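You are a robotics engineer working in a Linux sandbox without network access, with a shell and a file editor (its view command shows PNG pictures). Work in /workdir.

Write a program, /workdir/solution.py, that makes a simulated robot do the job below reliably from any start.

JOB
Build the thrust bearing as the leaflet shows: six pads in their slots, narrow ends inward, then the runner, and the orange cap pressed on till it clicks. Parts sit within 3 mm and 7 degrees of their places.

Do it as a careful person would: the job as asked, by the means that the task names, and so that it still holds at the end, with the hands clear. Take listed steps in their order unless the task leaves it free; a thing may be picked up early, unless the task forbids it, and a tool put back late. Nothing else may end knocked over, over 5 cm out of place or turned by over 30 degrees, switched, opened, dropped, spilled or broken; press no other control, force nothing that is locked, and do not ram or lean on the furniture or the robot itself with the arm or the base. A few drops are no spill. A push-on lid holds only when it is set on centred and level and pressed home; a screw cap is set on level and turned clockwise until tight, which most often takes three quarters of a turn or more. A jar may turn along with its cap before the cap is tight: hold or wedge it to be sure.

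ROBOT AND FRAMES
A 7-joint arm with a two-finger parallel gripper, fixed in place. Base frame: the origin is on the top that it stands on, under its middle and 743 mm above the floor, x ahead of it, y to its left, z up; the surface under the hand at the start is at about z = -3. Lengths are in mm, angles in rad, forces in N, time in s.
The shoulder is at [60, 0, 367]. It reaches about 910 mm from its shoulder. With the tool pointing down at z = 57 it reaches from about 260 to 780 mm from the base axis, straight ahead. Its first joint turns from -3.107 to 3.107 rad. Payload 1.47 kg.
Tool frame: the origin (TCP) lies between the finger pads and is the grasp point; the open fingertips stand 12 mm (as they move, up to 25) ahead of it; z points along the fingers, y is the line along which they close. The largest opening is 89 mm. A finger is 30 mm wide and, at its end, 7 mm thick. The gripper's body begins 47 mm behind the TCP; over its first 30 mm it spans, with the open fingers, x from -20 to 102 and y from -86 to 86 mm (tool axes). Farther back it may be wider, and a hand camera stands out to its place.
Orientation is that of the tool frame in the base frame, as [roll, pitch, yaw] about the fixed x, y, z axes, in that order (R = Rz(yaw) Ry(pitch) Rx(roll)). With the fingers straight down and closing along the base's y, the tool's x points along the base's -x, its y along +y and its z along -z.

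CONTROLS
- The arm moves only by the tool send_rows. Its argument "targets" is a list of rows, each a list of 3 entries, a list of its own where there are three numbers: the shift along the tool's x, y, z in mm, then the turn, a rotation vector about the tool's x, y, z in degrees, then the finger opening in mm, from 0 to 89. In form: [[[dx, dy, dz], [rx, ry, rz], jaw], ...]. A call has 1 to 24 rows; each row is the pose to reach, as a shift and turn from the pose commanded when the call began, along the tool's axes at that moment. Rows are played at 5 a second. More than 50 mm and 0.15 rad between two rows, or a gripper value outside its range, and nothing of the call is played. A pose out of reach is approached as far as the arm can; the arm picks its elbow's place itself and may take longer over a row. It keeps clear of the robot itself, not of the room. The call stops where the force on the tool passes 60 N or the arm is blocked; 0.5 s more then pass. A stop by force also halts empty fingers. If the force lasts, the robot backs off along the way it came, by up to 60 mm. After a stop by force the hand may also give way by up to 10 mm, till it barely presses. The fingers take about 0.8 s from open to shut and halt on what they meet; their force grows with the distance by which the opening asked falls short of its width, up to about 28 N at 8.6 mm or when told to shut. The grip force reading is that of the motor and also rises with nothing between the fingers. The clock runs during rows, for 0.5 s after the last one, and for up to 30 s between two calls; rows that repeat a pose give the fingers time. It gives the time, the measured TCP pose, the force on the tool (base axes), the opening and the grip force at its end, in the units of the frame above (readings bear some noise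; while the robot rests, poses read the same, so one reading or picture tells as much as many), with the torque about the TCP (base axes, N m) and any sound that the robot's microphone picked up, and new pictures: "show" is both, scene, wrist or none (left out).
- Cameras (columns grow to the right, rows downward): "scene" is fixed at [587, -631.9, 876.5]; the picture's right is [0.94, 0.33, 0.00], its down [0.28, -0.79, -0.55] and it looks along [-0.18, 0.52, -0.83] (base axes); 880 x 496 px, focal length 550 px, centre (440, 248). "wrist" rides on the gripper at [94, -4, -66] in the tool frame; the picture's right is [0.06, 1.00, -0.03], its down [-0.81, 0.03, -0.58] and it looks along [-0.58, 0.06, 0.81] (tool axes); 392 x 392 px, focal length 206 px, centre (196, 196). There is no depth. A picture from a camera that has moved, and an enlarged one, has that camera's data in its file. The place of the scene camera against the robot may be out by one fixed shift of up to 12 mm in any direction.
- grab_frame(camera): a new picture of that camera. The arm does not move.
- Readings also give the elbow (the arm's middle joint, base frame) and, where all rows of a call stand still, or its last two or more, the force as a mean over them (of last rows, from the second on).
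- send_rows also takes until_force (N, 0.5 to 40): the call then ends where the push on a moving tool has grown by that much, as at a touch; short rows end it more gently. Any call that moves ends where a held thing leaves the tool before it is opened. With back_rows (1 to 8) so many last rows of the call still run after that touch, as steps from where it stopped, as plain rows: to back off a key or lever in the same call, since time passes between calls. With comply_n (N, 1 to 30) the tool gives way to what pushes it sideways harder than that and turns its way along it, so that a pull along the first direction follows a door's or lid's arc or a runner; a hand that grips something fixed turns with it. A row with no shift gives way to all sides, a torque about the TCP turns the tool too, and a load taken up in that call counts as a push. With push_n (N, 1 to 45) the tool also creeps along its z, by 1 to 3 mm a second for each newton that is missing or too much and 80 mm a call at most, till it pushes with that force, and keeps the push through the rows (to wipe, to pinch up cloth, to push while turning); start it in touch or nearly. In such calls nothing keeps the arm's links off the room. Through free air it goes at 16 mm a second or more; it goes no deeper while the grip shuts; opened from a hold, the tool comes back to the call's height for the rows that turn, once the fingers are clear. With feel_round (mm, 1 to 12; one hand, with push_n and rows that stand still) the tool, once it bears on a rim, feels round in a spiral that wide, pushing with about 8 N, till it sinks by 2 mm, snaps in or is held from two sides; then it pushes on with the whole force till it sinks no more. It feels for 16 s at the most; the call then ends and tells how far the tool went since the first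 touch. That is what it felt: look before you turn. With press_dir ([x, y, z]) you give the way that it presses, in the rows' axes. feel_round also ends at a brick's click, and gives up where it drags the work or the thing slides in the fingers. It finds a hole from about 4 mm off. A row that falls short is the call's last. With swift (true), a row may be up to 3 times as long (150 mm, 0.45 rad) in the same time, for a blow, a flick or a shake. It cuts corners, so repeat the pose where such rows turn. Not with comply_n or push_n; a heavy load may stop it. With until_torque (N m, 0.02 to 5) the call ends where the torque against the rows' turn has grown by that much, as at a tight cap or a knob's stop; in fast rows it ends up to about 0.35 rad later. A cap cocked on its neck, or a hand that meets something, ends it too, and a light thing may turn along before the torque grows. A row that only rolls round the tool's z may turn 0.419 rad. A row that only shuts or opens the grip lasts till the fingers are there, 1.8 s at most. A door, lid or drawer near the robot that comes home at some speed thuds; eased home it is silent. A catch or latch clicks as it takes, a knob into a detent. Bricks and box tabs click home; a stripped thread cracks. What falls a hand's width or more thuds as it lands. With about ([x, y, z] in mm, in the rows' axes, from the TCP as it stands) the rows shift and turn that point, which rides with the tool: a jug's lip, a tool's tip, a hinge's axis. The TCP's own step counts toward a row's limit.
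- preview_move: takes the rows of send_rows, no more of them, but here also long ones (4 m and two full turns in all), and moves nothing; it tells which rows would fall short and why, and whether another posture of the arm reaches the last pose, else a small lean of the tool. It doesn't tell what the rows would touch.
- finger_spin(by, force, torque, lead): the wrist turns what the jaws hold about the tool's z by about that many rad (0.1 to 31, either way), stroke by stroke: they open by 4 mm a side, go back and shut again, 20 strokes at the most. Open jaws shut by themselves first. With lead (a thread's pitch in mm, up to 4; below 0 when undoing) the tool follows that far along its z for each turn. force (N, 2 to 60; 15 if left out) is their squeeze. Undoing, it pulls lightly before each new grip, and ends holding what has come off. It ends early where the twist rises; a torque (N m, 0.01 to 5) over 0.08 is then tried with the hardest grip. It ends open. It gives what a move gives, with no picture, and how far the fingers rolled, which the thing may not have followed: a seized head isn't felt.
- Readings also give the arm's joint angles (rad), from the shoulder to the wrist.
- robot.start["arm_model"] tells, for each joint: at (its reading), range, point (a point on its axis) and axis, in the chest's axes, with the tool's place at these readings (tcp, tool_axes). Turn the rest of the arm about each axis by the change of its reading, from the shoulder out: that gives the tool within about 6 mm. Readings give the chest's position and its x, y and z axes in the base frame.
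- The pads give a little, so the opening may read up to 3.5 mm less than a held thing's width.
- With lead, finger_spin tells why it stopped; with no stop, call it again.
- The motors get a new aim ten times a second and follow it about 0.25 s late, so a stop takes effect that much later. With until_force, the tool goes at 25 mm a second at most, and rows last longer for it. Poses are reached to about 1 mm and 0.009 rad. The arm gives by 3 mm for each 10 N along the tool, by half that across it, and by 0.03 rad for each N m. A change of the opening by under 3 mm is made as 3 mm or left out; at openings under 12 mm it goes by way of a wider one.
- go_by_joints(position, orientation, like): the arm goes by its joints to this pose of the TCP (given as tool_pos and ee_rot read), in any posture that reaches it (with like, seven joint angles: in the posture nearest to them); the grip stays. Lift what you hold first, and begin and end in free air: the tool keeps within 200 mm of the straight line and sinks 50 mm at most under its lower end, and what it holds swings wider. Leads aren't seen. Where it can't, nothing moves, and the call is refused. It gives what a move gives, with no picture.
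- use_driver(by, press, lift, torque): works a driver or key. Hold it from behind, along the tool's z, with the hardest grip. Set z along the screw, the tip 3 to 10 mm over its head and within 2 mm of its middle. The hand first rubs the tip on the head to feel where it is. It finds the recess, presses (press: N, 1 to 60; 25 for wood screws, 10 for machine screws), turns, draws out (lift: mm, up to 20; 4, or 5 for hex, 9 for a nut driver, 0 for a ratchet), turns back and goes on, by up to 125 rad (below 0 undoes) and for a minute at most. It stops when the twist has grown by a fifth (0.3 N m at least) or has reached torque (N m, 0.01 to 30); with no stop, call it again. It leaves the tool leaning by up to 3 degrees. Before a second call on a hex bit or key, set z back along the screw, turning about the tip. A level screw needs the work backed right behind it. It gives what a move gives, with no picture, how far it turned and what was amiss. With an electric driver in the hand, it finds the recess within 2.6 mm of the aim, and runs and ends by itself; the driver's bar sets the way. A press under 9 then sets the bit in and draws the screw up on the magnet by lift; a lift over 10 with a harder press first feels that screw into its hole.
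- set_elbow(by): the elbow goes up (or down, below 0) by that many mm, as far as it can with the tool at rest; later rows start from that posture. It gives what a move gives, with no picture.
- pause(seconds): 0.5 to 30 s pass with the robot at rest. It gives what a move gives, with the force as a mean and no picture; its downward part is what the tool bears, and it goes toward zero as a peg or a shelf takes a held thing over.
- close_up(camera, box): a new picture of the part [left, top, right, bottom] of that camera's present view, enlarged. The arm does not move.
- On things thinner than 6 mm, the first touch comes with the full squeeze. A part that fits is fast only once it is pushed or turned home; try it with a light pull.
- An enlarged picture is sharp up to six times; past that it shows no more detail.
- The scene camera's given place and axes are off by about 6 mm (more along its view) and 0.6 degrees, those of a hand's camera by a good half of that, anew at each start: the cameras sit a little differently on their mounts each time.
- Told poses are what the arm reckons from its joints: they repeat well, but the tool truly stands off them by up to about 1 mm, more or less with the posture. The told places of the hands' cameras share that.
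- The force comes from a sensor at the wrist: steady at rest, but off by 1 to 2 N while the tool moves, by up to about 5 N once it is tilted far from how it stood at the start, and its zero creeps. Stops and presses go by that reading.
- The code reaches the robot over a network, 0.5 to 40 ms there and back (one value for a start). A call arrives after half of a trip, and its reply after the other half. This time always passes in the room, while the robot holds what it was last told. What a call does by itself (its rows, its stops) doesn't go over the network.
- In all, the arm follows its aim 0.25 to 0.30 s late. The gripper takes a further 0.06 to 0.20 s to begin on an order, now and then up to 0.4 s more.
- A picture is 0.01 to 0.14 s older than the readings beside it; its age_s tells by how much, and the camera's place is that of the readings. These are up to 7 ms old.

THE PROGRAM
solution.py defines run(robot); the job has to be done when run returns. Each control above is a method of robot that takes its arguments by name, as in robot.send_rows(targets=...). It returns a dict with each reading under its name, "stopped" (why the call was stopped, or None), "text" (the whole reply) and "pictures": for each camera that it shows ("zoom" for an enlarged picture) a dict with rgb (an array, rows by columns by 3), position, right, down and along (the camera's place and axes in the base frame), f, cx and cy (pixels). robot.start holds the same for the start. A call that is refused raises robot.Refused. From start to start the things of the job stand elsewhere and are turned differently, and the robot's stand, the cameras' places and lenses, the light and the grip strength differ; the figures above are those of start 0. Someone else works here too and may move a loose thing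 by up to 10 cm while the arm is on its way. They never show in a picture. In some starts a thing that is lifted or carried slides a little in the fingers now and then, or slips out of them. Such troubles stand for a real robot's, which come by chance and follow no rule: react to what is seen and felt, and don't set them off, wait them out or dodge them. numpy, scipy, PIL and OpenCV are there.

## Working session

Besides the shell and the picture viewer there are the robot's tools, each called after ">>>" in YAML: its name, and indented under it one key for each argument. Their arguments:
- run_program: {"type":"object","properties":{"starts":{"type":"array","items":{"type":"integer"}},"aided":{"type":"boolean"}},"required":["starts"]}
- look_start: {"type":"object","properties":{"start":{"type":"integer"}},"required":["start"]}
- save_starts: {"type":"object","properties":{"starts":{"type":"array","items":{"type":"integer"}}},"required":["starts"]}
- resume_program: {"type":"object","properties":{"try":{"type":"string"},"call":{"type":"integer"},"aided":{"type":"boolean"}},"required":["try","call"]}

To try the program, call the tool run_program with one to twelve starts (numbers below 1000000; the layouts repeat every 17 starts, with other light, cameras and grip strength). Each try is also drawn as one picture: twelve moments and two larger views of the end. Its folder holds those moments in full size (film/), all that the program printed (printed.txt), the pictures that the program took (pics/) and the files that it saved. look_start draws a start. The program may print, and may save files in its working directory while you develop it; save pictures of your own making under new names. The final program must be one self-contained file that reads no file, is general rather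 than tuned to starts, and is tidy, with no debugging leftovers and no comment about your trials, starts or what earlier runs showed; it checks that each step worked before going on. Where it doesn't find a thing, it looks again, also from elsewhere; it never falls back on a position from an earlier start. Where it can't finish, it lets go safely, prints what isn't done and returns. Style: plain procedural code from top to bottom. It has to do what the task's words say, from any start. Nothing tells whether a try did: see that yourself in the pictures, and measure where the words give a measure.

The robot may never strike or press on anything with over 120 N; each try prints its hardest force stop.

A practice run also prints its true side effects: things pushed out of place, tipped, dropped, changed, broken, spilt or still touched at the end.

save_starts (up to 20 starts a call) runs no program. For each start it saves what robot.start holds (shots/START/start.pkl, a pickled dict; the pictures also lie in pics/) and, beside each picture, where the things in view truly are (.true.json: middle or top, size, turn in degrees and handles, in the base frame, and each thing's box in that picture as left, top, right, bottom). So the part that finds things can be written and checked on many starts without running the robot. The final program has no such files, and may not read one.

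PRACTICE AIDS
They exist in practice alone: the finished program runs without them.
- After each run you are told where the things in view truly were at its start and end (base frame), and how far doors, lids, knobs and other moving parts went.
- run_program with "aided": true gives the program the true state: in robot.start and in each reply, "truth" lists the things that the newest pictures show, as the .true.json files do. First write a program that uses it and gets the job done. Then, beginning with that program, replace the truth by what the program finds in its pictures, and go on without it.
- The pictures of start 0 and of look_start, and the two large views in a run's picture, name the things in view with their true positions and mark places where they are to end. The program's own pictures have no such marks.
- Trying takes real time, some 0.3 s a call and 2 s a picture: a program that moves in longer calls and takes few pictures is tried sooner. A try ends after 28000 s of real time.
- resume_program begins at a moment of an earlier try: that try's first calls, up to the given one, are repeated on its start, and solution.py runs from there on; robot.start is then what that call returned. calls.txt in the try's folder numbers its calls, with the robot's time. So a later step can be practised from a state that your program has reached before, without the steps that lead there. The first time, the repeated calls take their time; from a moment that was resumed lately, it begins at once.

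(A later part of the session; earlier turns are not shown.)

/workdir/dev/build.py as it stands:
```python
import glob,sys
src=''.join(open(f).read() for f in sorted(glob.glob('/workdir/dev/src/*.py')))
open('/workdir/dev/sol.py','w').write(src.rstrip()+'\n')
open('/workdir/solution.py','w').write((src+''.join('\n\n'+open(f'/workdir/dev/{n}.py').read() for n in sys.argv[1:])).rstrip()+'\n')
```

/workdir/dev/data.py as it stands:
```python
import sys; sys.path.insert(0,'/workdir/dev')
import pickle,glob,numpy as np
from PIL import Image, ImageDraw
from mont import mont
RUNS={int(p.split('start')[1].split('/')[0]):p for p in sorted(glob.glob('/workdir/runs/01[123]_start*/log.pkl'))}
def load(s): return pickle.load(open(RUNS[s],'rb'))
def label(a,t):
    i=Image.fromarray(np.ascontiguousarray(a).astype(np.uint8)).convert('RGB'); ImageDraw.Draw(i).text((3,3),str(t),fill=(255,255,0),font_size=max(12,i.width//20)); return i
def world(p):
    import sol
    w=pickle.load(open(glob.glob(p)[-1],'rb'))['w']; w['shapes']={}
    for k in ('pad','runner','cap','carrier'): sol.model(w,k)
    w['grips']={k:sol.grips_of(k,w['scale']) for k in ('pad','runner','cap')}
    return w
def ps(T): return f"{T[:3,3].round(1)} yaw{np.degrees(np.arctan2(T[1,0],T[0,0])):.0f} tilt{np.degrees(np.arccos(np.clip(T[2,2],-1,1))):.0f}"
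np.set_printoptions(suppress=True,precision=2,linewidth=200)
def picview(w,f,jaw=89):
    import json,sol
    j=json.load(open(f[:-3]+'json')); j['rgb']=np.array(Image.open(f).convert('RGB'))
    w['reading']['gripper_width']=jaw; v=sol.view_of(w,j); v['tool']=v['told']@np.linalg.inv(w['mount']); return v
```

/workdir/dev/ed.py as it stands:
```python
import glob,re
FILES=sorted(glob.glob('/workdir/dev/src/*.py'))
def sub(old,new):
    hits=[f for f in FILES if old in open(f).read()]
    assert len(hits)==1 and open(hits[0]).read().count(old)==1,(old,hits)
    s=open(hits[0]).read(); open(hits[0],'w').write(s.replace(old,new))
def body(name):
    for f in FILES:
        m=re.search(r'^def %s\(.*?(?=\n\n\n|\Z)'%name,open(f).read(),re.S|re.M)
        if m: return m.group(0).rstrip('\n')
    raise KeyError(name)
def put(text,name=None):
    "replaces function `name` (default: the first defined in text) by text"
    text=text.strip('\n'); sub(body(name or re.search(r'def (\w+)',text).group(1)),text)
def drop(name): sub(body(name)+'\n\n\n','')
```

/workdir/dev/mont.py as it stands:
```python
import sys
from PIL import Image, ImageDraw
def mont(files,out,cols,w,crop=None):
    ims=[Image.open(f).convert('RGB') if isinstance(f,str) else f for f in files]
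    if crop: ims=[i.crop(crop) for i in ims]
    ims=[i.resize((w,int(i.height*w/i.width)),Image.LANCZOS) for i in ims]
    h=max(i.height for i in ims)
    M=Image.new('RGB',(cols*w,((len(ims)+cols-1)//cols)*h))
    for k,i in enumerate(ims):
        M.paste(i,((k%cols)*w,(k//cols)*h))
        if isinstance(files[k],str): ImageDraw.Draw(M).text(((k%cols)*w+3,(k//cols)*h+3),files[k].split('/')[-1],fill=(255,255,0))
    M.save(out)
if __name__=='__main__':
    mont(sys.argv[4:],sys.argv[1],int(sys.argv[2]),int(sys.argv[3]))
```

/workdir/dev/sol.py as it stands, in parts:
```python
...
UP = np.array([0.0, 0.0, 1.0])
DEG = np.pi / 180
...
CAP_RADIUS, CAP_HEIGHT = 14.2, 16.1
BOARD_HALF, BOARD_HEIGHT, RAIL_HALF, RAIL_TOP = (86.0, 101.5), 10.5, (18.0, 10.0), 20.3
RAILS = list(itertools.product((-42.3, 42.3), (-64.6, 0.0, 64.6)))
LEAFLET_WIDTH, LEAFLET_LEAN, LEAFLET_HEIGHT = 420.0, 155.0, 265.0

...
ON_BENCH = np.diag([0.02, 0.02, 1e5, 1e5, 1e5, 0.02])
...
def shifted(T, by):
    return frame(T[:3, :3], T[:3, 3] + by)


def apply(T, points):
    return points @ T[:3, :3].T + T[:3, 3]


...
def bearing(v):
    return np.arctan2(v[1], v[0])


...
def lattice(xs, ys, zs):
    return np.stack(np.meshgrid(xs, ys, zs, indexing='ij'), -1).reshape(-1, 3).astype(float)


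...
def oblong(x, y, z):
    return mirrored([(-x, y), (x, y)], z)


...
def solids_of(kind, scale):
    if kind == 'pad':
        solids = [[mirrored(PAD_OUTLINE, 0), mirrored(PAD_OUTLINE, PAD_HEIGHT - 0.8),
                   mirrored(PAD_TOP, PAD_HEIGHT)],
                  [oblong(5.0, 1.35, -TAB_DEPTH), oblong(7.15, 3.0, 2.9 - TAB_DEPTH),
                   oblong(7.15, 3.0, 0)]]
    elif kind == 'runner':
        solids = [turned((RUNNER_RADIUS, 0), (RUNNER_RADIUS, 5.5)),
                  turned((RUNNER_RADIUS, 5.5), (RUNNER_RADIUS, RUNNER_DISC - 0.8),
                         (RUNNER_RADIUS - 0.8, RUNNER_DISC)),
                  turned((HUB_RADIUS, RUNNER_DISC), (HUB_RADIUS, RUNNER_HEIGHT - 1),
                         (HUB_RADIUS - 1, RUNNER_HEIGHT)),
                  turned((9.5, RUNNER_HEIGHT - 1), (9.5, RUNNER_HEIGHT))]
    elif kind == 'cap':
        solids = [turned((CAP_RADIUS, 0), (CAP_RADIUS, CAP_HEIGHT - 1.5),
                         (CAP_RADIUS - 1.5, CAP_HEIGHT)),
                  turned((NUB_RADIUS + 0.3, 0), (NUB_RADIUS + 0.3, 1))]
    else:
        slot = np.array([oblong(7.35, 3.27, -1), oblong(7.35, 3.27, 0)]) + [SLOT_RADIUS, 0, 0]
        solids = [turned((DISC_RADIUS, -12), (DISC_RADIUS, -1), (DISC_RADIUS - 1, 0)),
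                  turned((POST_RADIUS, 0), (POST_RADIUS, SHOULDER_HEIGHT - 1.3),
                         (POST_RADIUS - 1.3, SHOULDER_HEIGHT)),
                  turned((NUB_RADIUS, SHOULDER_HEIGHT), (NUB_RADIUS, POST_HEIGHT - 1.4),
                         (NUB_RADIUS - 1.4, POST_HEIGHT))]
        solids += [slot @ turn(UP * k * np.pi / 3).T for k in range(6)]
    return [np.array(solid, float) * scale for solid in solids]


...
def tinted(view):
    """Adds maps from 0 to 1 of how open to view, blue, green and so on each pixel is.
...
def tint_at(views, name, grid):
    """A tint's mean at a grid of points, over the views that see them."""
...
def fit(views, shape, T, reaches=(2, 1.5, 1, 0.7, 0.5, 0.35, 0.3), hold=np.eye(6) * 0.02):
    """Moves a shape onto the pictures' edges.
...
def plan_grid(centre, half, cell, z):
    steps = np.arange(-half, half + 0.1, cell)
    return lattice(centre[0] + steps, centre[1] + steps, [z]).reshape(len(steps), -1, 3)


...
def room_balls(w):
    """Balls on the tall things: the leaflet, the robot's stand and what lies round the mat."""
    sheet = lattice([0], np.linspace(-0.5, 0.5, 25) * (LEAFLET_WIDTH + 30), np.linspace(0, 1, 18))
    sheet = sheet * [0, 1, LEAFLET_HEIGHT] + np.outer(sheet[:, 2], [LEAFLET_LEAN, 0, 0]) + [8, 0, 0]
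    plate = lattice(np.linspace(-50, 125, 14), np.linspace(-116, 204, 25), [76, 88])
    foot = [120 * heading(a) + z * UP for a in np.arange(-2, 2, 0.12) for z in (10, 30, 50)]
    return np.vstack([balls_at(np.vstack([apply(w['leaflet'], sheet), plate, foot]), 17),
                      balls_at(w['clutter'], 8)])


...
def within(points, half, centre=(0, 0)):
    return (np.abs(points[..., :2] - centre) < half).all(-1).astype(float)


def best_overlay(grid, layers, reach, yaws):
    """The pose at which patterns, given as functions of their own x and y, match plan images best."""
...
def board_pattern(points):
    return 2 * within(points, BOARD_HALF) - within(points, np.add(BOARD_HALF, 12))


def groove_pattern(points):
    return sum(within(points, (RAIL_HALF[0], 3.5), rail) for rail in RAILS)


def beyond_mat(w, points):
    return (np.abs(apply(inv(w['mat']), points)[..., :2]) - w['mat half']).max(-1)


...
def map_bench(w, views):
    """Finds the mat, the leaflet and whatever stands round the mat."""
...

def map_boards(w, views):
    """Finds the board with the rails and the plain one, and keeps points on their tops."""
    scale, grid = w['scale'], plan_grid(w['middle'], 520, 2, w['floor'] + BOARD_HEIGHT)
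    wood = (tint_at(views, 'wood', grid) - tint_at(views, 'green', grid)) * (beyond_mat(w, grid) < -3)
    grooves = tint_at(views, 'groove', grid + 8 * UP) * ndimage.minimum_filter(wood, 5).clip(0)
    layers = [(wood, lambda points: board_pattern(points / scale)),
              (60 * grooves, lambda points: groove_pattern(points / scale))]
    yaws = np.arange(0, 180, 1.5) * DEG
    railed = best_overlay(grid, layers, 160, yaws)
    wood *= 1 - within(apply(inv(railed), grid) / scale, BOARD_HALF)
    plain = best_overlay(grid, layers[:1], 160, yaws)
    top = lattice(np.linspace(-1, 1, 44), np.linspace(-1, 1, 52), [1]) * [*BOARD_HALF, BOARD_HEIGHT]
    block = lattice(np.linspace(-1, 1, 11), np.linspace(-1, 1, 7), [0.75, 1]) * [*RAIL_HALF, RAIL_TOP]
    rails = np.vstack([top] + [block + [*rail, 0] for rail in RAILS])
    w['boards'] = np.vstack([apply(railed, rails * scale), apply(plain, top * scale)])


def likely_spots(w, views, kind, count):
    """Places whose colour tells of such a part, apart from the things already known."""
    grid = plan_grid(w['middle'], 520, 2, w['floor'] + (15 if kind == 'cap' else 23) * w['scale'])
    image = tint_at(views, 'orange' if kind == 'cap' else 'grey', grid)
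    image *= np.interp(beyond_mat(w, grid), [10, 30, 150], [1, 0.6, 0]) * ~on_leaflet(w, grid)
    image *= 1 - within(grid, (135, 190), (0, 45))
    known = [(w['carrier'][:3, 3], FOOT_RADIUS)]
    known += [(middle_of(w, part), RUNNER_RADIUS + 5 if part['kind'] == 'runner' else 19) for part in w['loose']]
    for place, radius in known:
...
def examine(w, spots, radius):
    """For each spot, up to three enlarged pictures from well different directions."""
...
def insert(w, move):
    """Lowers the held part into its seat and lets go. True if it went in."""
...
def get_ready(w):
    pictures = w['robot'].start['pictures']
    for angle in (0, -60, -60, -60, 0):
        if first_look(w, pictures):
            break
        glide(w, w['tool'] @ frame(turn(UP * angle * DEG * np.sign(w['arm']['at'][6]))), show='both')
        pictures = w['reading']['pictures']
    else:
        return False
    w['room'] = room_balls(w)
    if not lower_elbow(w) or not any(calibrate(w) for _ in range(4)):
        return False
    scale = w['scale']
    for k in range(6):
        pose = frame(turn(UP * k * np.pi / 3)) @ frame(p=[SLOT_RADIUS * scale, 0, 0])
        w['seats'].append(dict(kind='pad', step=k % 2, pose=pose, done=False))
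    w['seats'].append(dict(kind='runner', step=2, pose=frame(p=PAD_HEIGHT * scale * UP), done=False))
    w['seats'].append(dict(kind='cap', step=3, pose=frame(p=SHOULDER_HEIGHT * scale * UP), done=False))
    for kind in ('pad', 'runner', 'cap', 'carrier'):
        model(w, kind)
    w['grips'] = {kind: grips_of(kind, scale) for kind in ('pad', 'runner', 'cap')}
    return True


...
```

```bash
cd /workdir/dev && export OMP_NUM_THREADS=1 OPENBLAS_NUM_THREADS=1; python3 - <<'E'
from ed import *
sub("""BOARD_HALF, BOARD_HEIGHT, RAIL_HALF, RAIL_TOP = (86.0, 101.5), 10.5, (18.0, 10.0), 20.3
RAILS = list(itertools.product((-42.3, 42.3), (-64.6, 0.0, 64.6)))
""","""BOARD_HALF, BOARD_HEIGHT, RAIL_HALF, RAIL_TOP = (86.0, 101.5), 10.5, (17.1, 2.5), 20.2
GROOVES, RAIL_OFFSET = list(itertools.product((-42.5, 42.5), (-65.0, 0.0, 65.0))), 6.55
""")
sub("return sum(within(points, (RAIL_HALF[0], 3.5), rail) for rail in RAILS)","return sum(within(points, (RAIL_HALF[0], 3.5), groove) for groove in GROOVES)")
sub("""    else:
        slot = np.array(""","""    elif kind == 'rails':
        rail = np.array([oblong(*RAIL_HALF, BOARD_HEIGHT), oblong(*RAIL_HALF, RAIL_TOP)])
        solids = [rail + [x, y + side * RAIL_OFFSET, 0] for x, y in GROOVES for side in (-1, 1)]
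    else:
        slot = np.array(""")
put('''
def map_boards(w, views):
    """Finds the board with the rails and the plain one, and keeps points on their tops."""
    def wood_at(points):
        """1 on wood, -1 on the mat, 0 on anything else and off the mat."""
        return (tint_at(views, 'wood', points) - tint_at(views, 'green', points)) * (beyond_mat(w, points) < -3)

    scale, grid = w['scale'], plan_grid(w['middle'], 520, 2, w['floor'] + BOARD_HEIGHT)
    wood, yaws = wood_at(grid), np.arange(0, 180, 1.5) * DEG
    grooves = tint_at(views, 'groove', grid + 8 * UP) * ndimage.minimum_filter(wood, 5).clip(0)
    layers = [(wood, lambda points: board_pattern(points / scale)),
              (60 * grooves, lambda points: groove_pattern(points / scale))]
    railed = shifted(best_overlay(grid, layers, 160, yaws), -BOARD_HEIGHT * UP)
    railed = fit(examine(w, [railed[:3, 3]], 95)[0], w['shapes']['rails'], railed, hold=ON_BENCH)
    top = lattice(np.linspace(-1, 1, 44), np.linspace(-1, 1, 52), [1]) * [*BOARD_HALF, BOARD_HEIGHT] * scale

    wood *= 1 - within(apply(inv(railed), grid) / scale, BOARD_HALF)
    plain = best_overlay(grid, layers[:1], 160, yaws)
    patch, spans = wood_at(apply(plain, plan_grid([0, 0], 150, 1, 0))), []
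    for strip in (patch[:, 80:-80], patch.T[:, 80:-80]):
        total = np.cumsum(strip.mean(1) - 0.1)
        spans.append(np.linspace(total[:150].argmin() - 150, total[150:].argmax(), 52))
    w['boards'] = np.vstack([apply(railed, top), apply(railed, w['shapes']['rails']['skin']),
                             apply(plain, lattice(*spans, [0]))])
''')
sub("for kind in ('pad', 'runner', 'cap', 'carrier'):","for kind in ('pad', 'runner', 'cap', 'carrier', 'rails'):")
E
sed -i "s/'cap','carrier'): sol.model/'cap','carrier','rails'): sol.model/" data.py
cd ..; python3 dev/build.py dbg; python3 dev/lint.py; cat > /tmp/t.py <<'E'
import sys; sys.path.insert(0,'/workdir/dev')
from data import *
import sol; from sol import *
_f=sol.fit
def f(v,s,T,**k): r=_f(v,s,T,**k); e=inv(w['board'])@r; print(e[:2,3].round(1),round(100*bearing(e[:3,0]),1),end=' '); return r
sol.fit=f
for d in sorted(glob.glob('runs/018*')):
    w=world(sorted(glob.glob(d+'/d*_map.pkl'))[0]); vs=[tinted(v) for v in w['overviews']]; sol.examine=lambda *a:[vs]; map_bench(w,vs); map_boards(w,vs)
    B=w['boards'][-52*52:]; print(d[9:],B.mean(0).round()[:2],round(norm(B[0]-B[51])),round(norm(B[-1]-B[51])),len(w['boards']))
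E
python3 /tmp/t.py
```

```text
unused: []
unused local locate {'score'}
long lines: [738, 979, 1007, 1288]
[1.3 0. ] 1.4 start0 [ 601. -271.] 207 186 6282
[-0.8  0.1] -0.0 start1 [ 383. -106.] 195 171 6192
[-0.  -0.4] 0.9 start11 [ 585. -156.] 196 164 6213
[ 0.  -0.8] 0.1 start2 [648. 202.] 208 172 6213
[-1.   0.3] -0.6 start3 [ 677. -133.] 208 165 6360
[-0.1  0.2] 1.1 start4 [ 142. -322.] 166 219 6432
[0.8 0.1] 0.6 start5 [ 329. -245.] 178 201 6192
[-1.9 -0.5] 0.5 start8 [278. -70.] 202 189 6213
```

```bash
cd /workdir/dev && python3 - <<'E'
from ed import *
sub("railed = fit(examine(w, [railed[:3, 3]], 95)[0], w['shapes']['rails'], railed, hold=ON_BENCH)","railed = fit(examine(w, [railed[:3, 3]], 95)[0] or views, w['shapes']['rails'], railed, hold=ON_BENCH)")
sub("sheet = lattice([0], np.linspace(-0.5, 0.5, 25) * (LEAFLET_WIDTH + 30), np.linspace(0, 1, 18))","sheet = lattice([0], np.linspace(-0.5, 0.5, 25) * LEAFLET_WIDTH, np.linspace(0, 1, 18))")
E
cd ..; python3 dev/build.py dbg; python3 dev/lint.py
```

```text
unused: []
unused local locate {'score'}
long lines: [738, 979, 1007, 1288]
```

>>> run_program:
  starts: [2,5,6,7,8,9,12,13]

```text
start 2: the program ran to its end; ended at 640 s after 431 calls; force stops 0; side effects: none; picture: runs/019_start2/film.png
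truly, at the start (base frame, mm): pad carrier middle [452.0, 227.0, 35.0], turned 0.0 degrees; thrust pad middle [159.0, 143.0, 5.0], turned -52.0 degrees; thrust pad middle [269.0, 228.0, 12.0], turned -73.0 degrees; thrust pad middle [260.0, 137.0, 13.0], turned -130.0 degrees; thrust pad middle [203.0, 289.0, 13.0], turned 4.0 degrees; thrust pad middle [316.0, 228.0, 14.0], turned -3.0 degrees; thrust pad middle [334.0, 357.0, 2.0], turned 153.0 degrees; carbon runner middle [653.0, 238.0, 17.0], turned 85.0 degrees; orange keeper cap middle [750.0, 245.0, 4.0], turned 111.0 degrees; thrust bearing leaflet middle [415.0, 528.0, 123.0], turned -1.0 degrees; pad board middle [274.0, 230.0, 1.0], turned -3.0 degrees; valve strainer middle [142.0, 569.0, 30.0], turned -37.0 degrees
truly, at the end (base frame, mm): pad carrier middle [452.0, 227.0, 35.0], turned 0.0 degrees; thrust pad middle [473.0, 191.0, 22.0], turned -60.0 degrees; thrust pad middle [473.0, 263.0, 22.0], turned 60.0 degrees; thrust pad middle [493.0, 227.0, 22.0], turned 0.0 degrees; carbon runner middle [452.0, 227.0, 50.0], turned 73.0 degrees; orange keeper cap middle [452.0, 227.0, 76.0], turned 126.0 degrees; runner board middle [648.0, 202.0, -4.0], turned -7.0 degrees; pad board middle [274.0, 230.0, 1.0], turned -3.0 degrees
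The bearing is built.
done 8 survey lay

start 5: the program ran to its end; ended at 634 s after 427 calls; force stops 0; side effects: none; picture: runs/019_start5/film.png
truly, at the start (base frame, mm): pad carrier middle [514.0, -218.0, 38.0], turned 174.0 degrees; thrust pad middle [654.0, -120.0, 18.0], turned -47.0 degrees; thrust pad middle [605.0, -311.0, 8.0], turned 136.0 degrees; thrust pad middle [785.0, -216.0, 8.0], turned 165.0 degrees; thrust pad middle [751.0, -114.0, 8.0], turned 78.0 degrees; thrust pad middle [635.0, -208.0, 19.0], turned -163.0 degrees; thrust pad middle [695.0, -268.0, 18.0], turned 5.0 degrees; carbon runner middle [306.0, -295.0, 23.0], turned -170.0 degrees; orange keeper cap middle [419.0, -303.0, 15.0], turned -150.0 degrees; runner board middle [326.0, -245.0, 2.0], turned -172.0 degrees
truly, at the end (base frame, mm): pad carrier middle [514.0, -218.0, 38.0], turned 174.0 degrees; thrust pad middle [499.0, -183.0, 26.0], turned 113.0 degrees; thrust pad middle [537.0, -188.0, 26.0], turned 54.0 degrees; thrust pad middle [553.0, -222.0, 26.0], turned -6.0 degrees; carbon runner middle [515.0, -219.0, 52.0], turned -147.0 degrees; orange keeper cap middle [514.0, -218.0, 77.0], turned -141.0 degrees; pad board middle [673.0, -197.0, 7.0], turned -163.0 degrees; runner board middle [326.0, -245.0, 2.0], turned -172.0 degrees
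The bearing is built.
done 8 survey lay

start 6: the program ran to its end; ended at 773 s after 523 calls; force stops 0; side effects: none; picture: runs/019_start6/film.png
truly, at the start (base frame, mm): pad carrier middle [382.0, -339.0, 39.0], turned -172.0 degrees; thrust pad middle [575.0, -270.0, 17.0], turned 82.0 degrees; thrust pad middle [619.0, -405.0, 17.0], turned 83.0 degrees; thrust pad middle [639.0, -289.0, 16.0], turned 41.0 degrees; thrust pad middle [584.0, -349.0, 17.0], turned 120.0 degrees; thrust pad middle [538.0, -351.0, 18.0], turned -18.0 degrees; thrust pad middle [478.0, -373.0, 11.0], turned -122.0 degrees; carbon runner middle [186.0, -295.0, 22.0], turned 64.0 degrees; orange keeper cap middle [216.0, -206.0, 14.0], turned 50.0 degrees; pad board middle [576.0, -364.0, 6.0], turned 162.0 degrees
truly, at the end (base frame, mm): pad carrier middle [382.0, -339.0, 39.0], turned -172.0 degrees; thrust pad middle [420.0, -334.0, 26.0], turned 7.0 degrees; thrust pad middle [406.0, -370.0, 26.0], turned -52.0 degrees; thrust pad middle [397.0, -302.0, 26.0], turned 68.0 degrees; carbon runner middle [382.0, -339.0, 53.0], turned 73.0 degrees; orange keeper cap middle [382.0, -339.0, 78.0], turned 39.0 degrees; pad board middle [576.0, -364.0, 6.0], turned 162.0 degrees; runner board middle [183.0, -259.0, 2.0], turned 176.0 degrees
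The bearing is built.
done 8 survey lay STOP:stopped in row 17: the he travel lower survey lay

start 7: the program ran to its end; ended at 1162 s after 750 calls; force stops 0; side effects: none; picture: runs/019_start7/film.png
truly, at the start (base frame, mm): pad carrier middle [525.0, -39.0, 37.0], turned -23.0 degrees; thrust pad middle [722.0, -155.0, 17.0], turned 146.0 degrees; thrust pad middle [719.0, -209.0, 16.0], turned 172.0 degrees; thrust pad middle [694.0, -260.0, 16.0], turned -139.0 degrees; thrust pad middle [681.0, -88.0, 16.0], turned 37.0 degrees; thrust pad middle [621.0, -161.0, 17.0], turned 146.0 degrees; thrust pad middle [650.0, -144.0, 16.0], turned -157.0 degrees; carbon runner middle [343.0, -15.0, 22.0], turned 72.0 degrees; orange keeper cap middle [772.0, -201.0, 3.0], turned 35.0 degrees; runner board middle [355.0, 20.0, 1.0], turned 150.0 degrees; pad board middle [654.0, -183.0, 5.0], turned 146.0 degrees
truly, at the end (base frame, mm): pad carrier middle [525.0, -39.0, 37.0], turned -23.0 degrees; thrust pad middle [530.0, -78.0, 25.0], turned -83.0 degrees; thrust pad middle [556.0, -15.0, 25.0], turned 37.0 degrees; thrust pad middle [494.0, -63.0, 25.0], turned -142.0 degrees; thrust pad middle [520.0, 0.0, 25.0], turned 97.0 degrees; thrust pad middle [489.0, -24.0, 25.0], turned 158.0 degrees; carbon runner middle [525.0, -39.0, 52.0], turned 59.0 degrees; orange keeper cap middle [525.0, -39.0, 76.0], turned 33.0 degrees; pad board middle [654.0, -183.0, 5.0], turned 146.0 degrees; runner board middle [355.0, 20.0, 1.0], turned 150.0 degrees
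The bearing is built.
done 8 survey STOP:stopped in row 5: the hel pick refit pick survey STOP:stopped in row 6: the hel held lower survey lay STOP:stopped in row 6: the hel survey noplan lay lay STOP:stopped in row 11: the he travel lower survey

start 8: the program ran to its end; ended at 3320 s after 2099 calls; force stops 0; side effects: none; picture: runs/019_start8/film.png
truly, at the start (base frame, mm): pad carrier middle [417.0, -188.0, 37.0], turned 125.0 degrees; thrust pad middle [613.0, -352.0, 5.0], turned -11.0 degrees; thrust pad middle [520.0, -430.0, 16.0], turned -51.0 degrees; thrust pad middle [340.0, 85.0, 5.0], turned 151.0 degrees; thrust pad middle [516.0, -322.0, 16.0], turned 129.0 degrees; thrust pad middle [466.0, -364.0, 16.0], turned 129.0 degrees; thrust pad middle [421.0, -327.0, 8.0], turned 44.0 degrees; carbon runner middle [268.0, -90.0, 21.0], turned 33.0 degrees; orange keeper cap middle [325.0, -7.0, 12.0], turned 77.0 degrees; runner board middle [277.0, -70.0, -1.0], turned 132.0 degrees; thrust bearing leaflet middle [636.0, -94.0, 126.0], turned -51.0 degrees; valve strainer middle [440.0, 224.0, 34.0], turned -14.0 degrees
truly, at the end (base frame, mm): pad carrier middle [391.0, -238.0, 37.0], turned 125.0 degrees; thrust pad middle [415.0, -272.0, 24.0], turned -55.0 degrees; thrust pad middle [374.0, -276.0, 24.0], turned -115.0 degrees; thrust pad middle [350.0, -242.0, 24.0], turned -175.0 degrees; carbon runner middle [391.0, -238.0, 53.0], turned 7.0 degrees; orange keeper cap middle [391.0, -238.0, 79.0], turned 83.0 degrees; pad board middle [493.0, -397.0, 3.0], turned 129.0 degrees; runner board middle [277.0, -70.0, -1.0], turned 132.0 degrees
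The bearing is built.
done 8 cal survey STOP:stopped in row 7: the hel held lower survey lay lay lower lower lay lower lower lay lower lower lay lower lower STOP:stopped in row 9: the hel travel lower survey lay lay survey lay lay lay lay lay lay lay lay lay STOP:stopped in row 10: the he lower survey lay lay lay lay lay STOP:s

start 9: the program ran to its end; ended at 661 s after 417 calls; force stops 0; side effects: none; picture: runs/019_start9/film.png
truly, at the start (base frame, mm): pad carrier middle [484.0, -295.0, 38.0], turned 165.0 degrees; thrust pad middle [759.0, -171.0, 8.0], turned 4.0 degrees; thrust pad middle [617.0, -368.0, 17.0], turned 173.0 degrees; thrust pad middle [705.0, -370.0, 17.0], turned 62.0 degrees; thrust pad middle [729.0, -251.0, 17.0], turned -167.0 degrees; thrust pad middle [640.0, -289.0, 18.0], turned -174.0 degrees; thrust pad middle [666.0, -308.0, 17.0], turned 6.0 degrees; carbon runner middle [271.0, -282.0, 23.0], turned -64.0 degrees; orange keeper cap middle [252.0, -143.0, 15.0], turned -133.0 degrees; runner board middle [285.0, -232.0, 2.0], turned 173.0 degrees; pad board middle [679.0, -285.0, 6.0], turned -174.0 degrees
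truly, at the end (base frame, mm): pad carrier middle [484.0, -295.0, 38.0], turned 165.0 degrees; thrust pad middle [521.0, -304.0, 25.0], turned -15.0 degrees; thrust pad middle [475.0, -258.0, 25.0], turned 105.0 degrees; thrust pad middle [448.0, -285.0, 25.0], turned 165.0 degrees; thrust pad middle [458.0, -321.0, 25.0], turned -135.0 degrees; thrust pad middle [511.0, -268.0, 25.0], turned 45.0 degrees; carbon runner middle [485.0, -295.0, 51.0], turned -76.0 degrees; orange keeper cap middle [484.0, -295.0, 75.0], turned -127.0 degrees; runner board middle [285.0, -232.0, 2.0], turned 173.0 degrees; pad board middle [679.0, -285.0, 6.0], turned -174.0 degrees
The bearing is built.
done 8 survey lay

start 12: the program ran to its end; ended at 651 s after 415 calls; force stops 0; side effects: none; picture: runs/019_start12/film.png
truly, at the start (base frame, mm): pad carrier middle [446.0, 259.0, 34.0], turned 81.0 degrees; thrust pad middle [637.0, 444.0, 13.0], turned -54.0 degrees; thrust pad middle [644.0, 260.0, 13.0], turned -74.0 degrees; thrust pad middle [194.0, 401.0, 3.0], turned 55.0 degrees; thrust pad middle [604.0, 385.0, 13.0], turned -100.0 degrees; thrust pad middle [586.0, 327.0, 14.0], turned 18.0 degrees; thrust pad middle [559.0, 293.0, 13.0], turned -14.0 degrees; carbon runner middle [232.0, 254.0, 18.0], turned -178.0 degrees; orange keeper cap middle [713.0, 301.0, 9.0], turned 111.0 degrees
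truly, at the end (base frame, mm): pad carrier middle [446.0, 259.0, 34.0], turned 81.0 degrees; thrust pad middle [452.0, 299.0, 21.0], turned 81.0 degrees; thrust pad middle [440.0, 220.0, 21.0], turned -99.0 degrees; thrust pad middle [477.0, 234.0, 21.0], turned -38.0 degrees; thrust pad middle [484.0, 274.0, 21.0], turned 21.0 degrees; carbon runner middle [446.0, 260.0, 49.0], turned 174.0 degrees; orange keeper cap middle [446.0, 259.0, 74.0], turned 97.0 degrees
The bearing is built.
done 8 survey lay

start 13: the program ran to its end; ended at 839 s after 520 calls; force stops 0; side effects: none; picture: runs/019_start13/film.png
truly, at the start (base frame, mm): pad carrier middle [227.0, -436.0, 34.0], turned 40.0 degrees; thrust pad middle [460.0, -534.0, 3.0], turned -103.0 degrees; thrust pad middle [373.0, -627.0, 14.0], turned 151.0 degrees; thrust pad middle [378.0, -718.0, 7.0], turned 39.0 degrees; thrust pad middle [327.0, -570.0, 13.0], turned 109.0 degrees; thrust pad middle [303.0, -588.0, 14.0], turned 153.0 degrees; thrust pad middle [302.0, -679.0, 13.0], turned 118.0 degrees; carbon runner middle [20.0, -384.0, 18.0], turned -37.0 degrees; orange keeper cap middle [99.0, -259.0, 10.0], turned 100.0 degrees
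truly, at the end (base frame, mm): pad carrier middle [227.0, -436.0, 34.0], turned 40.0 degrees; thrust pad middle [190.0, -422.0, 21.0], turned 159.0 degrees; thrust pad middle [264.0, -449.0, 21.0], turned -21.0 degrees; thrust pad middle [196.0, -461.0, 21.0], turned -140.0 degrees; thrust pad middle [220.0, -398.0, 21.0], turned 100.0 degrees; thrust pad middle [257.0, -411.0, 21.0], turned 40.0 degrees; carbon runner middle [227.0, -436.0, 48.0], turned -38.0 degrees; orange keeper cap middle [227.0, -436.0, 73.0], turned 120.0 degrees; runner board middle [65.0, -333.0, -3.0], turned 145.0 degrees; pad board middle [338.0, -607.0, 2.0], turned 151.0 degrees
The bearing is built.
done 8 survey lay lower lay lay
```

```bash
cd /workdir; grep -h '^\[[0-9]* [0-9]*s\] views' runs/019*/log.txt | cut -d' ' -f4- | tr '\n' ' '; echo; grep -E 'PLAN|lower|STOP|glide short|missing' runs/019_start8/log.txt | sed -E 's/ r\[[^]]*\]//; s/; the commanded.*one//; s/ cost/ c/; s/camx[-0-9.]* //; s/  +/ /g; s/ [0-9]+s\]/]/; s/\.[0-9] / /g; s/\.[0-9]\]/]/g' | cut -c1-112 | sed -n 1,75p
```

```text
[0.81, 0.8, 0.77, 0.87, 0.82, 0.84, 0.78, 0.73] [0.72, 0.75, 0.81, 0.89, 0.83, 0.84, 0.8, 0.74] [0.79, 0.81, 0.75, 0.78, 0.65, 0.79, 0.77, 0.66] [0.71, 0.46, 0.76, 0.88, 0.82, 0.57, 0.7, 0.79] [0.78, 0.74, 0.8, 0.88, 0.83, 0.83, 0.8, 0.76] [0.75, 0.83, 0.78, 0.79, 0.88, 0.86, 0.81, 0.8] [0.1, 0.15, 0.14, 0.2, 0.15, 0.11, 0.12] [0.79, 0.82, 0.8, 0.87, 0.85, 0.85, 0.8, 0.85] [0.79, 0.82, 0.81, 0.82, 0.78, 0.85, 0.81, 0.75] 
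[155] survey missing [0, 0, 0]
[155] PLAN 8 pad [ 466 -363 13] yaw129 tilt0 w42 c0 lean0/0 -> SEAT 7.6s
[178] lower -0 d[ 0 -0 -0] [-0.1, 0.0, 0] True
[182] PLAN 8 pad [ 520 -429 13] yaw-51 tilt0 w42 c1 lean0/0 -> SEAT 7.3s
[194] STOP send_rows stopped in row 7: the held thing left the tool [527.3, -438.1, 134]
[194] glide short d[ 0 -0 -0] [0.1, 0.0, 0] [-0.01, 0.01, -0.02] stopped in row 7: the held thing left the tool;
[198] lower None d[-0 -0 87] [0.2, 0.0, 0] False
[269] survey missing [0, 0, 0]
[269] PLAN 8 pad [ 516 -321 13] yaw129 tilt0 w42 c0 lean0/0 -> SEAT 4.1s
[293] lower 0 d[ 0 -0 0] [-0.1, 0.4, 0] True
[297] PLAN 8 pad [339 85 2] yaw151 tilt0 w42 c0 lean0/0 -> SEAT 1.6s
[320] lower -0 d[ 0 -0 -0] [0.1, 0.1, 0] True
[324] PLAN 8 pad [ 507 -406 11] yaw125 tilt32 w42 c3 lean7/25 -> SEAT 6.1s
[351] lower 1 d[ 0 -0 1] [0.4, 0.1, 0] True
[355] PLAN 8 pad [ 611 -350 3] yaw-11 tilt46 w42 c5 lean1/45 -> [ 256 -446 2] yaw0 tilt0 0.9s
[380] lower 0 d[ 0 -0 0] [0.3, 0.3, -0] True
[394] PLAN 8 pad [ 256 -446 2] yaw0 tilt0 w42 c1 lean0/0 -> SEAT 3.1s
[417] lower 0 d[ 0 -0 0] [0.1, -0.3, 0] True
[421] PLAN 8 pad [ 422 -328 7] yaw45 tilt90 w28 c7 lean34/65 -> [ 256 -446 2] yaw150 tilt0 0.3s
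[445] lower None d[ -1 -1 106] [0.3, -0.5, -1] False
[450] lower None d[ 0 0 106] [0.4, -0.3, -1] False
[464] lower -0 d[ 0 -0 -0] [0.6, 0.4, 0] True
[478] PLAN 8 pad [ 256 -446 8] yaw174 tilt90 w28 c6 lean34/65 -> [ 256 -446 2] yaw150 tilt0 0.3s
[499] lower None d[ -0 0 106] [0.2, -0.4, -1] False
[504] lower None d[ -0 -0 106] [0.3, -0.4, -0] False
[518] lower -0 d[ 0 -0 -0] [0.6, 0.3, 0] True
[532] PLAN 8 pad [ 256 -446 7] yaw174 tilt90 w28 c7 lean34/65 -> [ 256 -446 2] yaw150 tilt0 0.4s
[553] lower None d[ 0 0 106] [0.3, -0.6, -1] False
[558] lower None d[ -0 -0 106] [0.3, -0.5, -1] False
[572] lower -0 d[-0 -0 -0] [0.7, 0.3, 0] True
[586] PLAN 8 pad [ 255 -446 7] yaw174 tilt90 w28 c7 lean34/65 -> [ 256 -446 2] yaw150 tilt0 0.3s
[607] lower None d[ -0 0 106] [0.1, -0.5, -1] False
[612] lower None d[ 0 0 106] [0.3, -0.5, -1] False
[618] STOP send_rows stopped in row 9: the held thing left the tool [259.7, -465.2, 140]
[618] lower None d[ -4 0 109] [0.4, 0.0, -0] True
[671] survey missing [0, 0, 0]
[671] PLAN 8 pad [ 243 -482 7] yaw-81 tilt180 w42 c4 lean35/55 -> [ 256 -446 7] yaw60 tilt90 0.2s
[696] lower 0 d[ 0 -0 0] [0.2, -0.6, 0] True
[710] PLAN 8 pad [ 256 -446 7] yaw-18 tilt90 w42 c2 lean35/55 -> [ 256 -446 2] yaw60 tilt0 1.8s
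[737] lower 0 d[ 0 -0 0] [0.3, -0.1, 0] True
[803] survey missing [0, 0, 0]
[803] PLAN 8 pad [ 268 -425 6] yaw-10 tilt90 w23 c4 lean35/54 -> [ 256 -446 14] yaw24 tilt90 0.4s
[828] lower 1 d[-0 -0 1] [0.9, 0.0, 0] True
[842] PLAN 8 pad [ 253 -448 7] yaw25 tilt90 w28 c1 lean24/24 -> [ 256 -446 7] yaw-6 tilt90 0.5s
[863] lower -0 d[-0 -1 -0] [0.2, -0.3, 0] True
[875] PLAN 8 pad [ 256 -445 7] yaw-6 tilt90 w28 c7 lean41/55 -> [ 256 -446 2] yaw-30 tilt0 0.4s
[904] lower 0 d[ 0 -0 0] [0.2, 0.6, 0] True
[918] PLAN 8 pad [ 256 -446 2] yaw-30 tilt0 w28 c0 lean0/0 -> [ 256 -446 2] yaw-30 tilt0 27.1s
[938] lower -0 d[ 0 -0 -0] [0.6, 0.0, 0] True
[950] PLAN 8 pad [ 256 -445 2] yaw-30 tilt0 w28 c0 lean0/0 -> [ 256 -446 2] yaw-30 tilt0 25.3s
[970] lower -0 d[ 0 -0 -0] [0.6, -0.2, 0] True
[982] PLAN 8 pad [ 256 -446 2] yaw-30 tilt0 w28 c0 lean0/0 -> [ 256 -446 2] yaw-30 tilt0 28.0s
[1002] lower -0 d[ 0 -0 -0] [0.0, 0.1, 0] True
[1014] PLAN 8 pad [ 255 -446 2] yaw-30 tilt0 w28 c0 lean0/0 -> [ 256 -446 2] yaw-30 tilt0 27.6s
[1034] lower -3 d[ 0 0 -3] [0.0, 0.1, 0] True
[1046] PLAN 8 pad [ 256 -445 2] yaw-30 tilt0 w28 c0 lean0/0 -> [ 256 -446 2] yaw-30 tilt0 24.3s
[1066] lower -0 d[ 0 0 -0] [0.3, 0.2, 0] True
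[1078] PLAN 8 pad [ 256 -446 2] yaw-30 tilt0 w28 c0 lean0/0 -> [ 256 -446 2] yaw-30 tilt0 27.6s
[1095] STOP send_rows stopped in row 10: the held thing left the tool; the commanded pose is now the measured on
[1095] glide short d[-0 0 45] [0.1, 0.1, -0] [-0.05, 0.03, -0.01] stopped in row 10: the held thing left the too
[1095] lower None d[-0 0 53] [0.1, 0.1, -0] True
[1148] survey missing [0, 0, 0]
[1148] PLAN 8 pad [ 255 -445 2] yaw-30 tilt0 w28 c0 lean0/0 -> [ 256 -446 2] yaw-30 tilt0 26.2s
[1168] lower -0 d[-0 -0 -0] [0.1, -0.4, 0] True
[1180] PLAN 8 pad [ 256 -446 2] yaw-30 tilt0 w28 c0 lean0/0 -> [ 256 -446 2] yaw-30 tilt0 26.6s
[1200] lower -0 d[ 0 -0 -0] [0.1, 0.3, 0] True
[1212] PLAN 8 pad [ 256 -446 2] yaw-30 tilt0 w28 c0 lean0/0 -> [ 256 -446 2] yaw-30 tilt0 26.9s
[1232] lower -0 d[ 0 -0 -0] [0.3, -0.1, 0] True
[1244] PLAN 8 pad [ 256 -446 2] yaw-30 tilt0 w28 c0 lean0/0 -> [ 256 -446 2] yaw-30 tilt0 26.2s
[1264] lower -0 d[-0 -0 -0] [0.3, 0.0, 0] True
[1276] PLAN 8 pad [ 255 -446 2] yaw-30 tilt0 w28 c0 lean0/0 -> [ 256 -446 2] yaw-30 tilt0 26.6s
[1287] STOP send_rows stopped in row 4: the held thing left the tool [255.2, -446.1, 59]
[1287] glide short d[-0 -0 -0] [0.2, 0.0, -0] [-0.03, 0.06, 0] stopped in row 4: the held thing left the tool; t
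[1340] survey missing [0, 0, 0]
[1340] PLAN 8 pad [ 276 -458 7] yaw134 tilt90 w23 c4 lean55/34 -> [ 256 -446 14] yaw66 tilt90 0.3s
```

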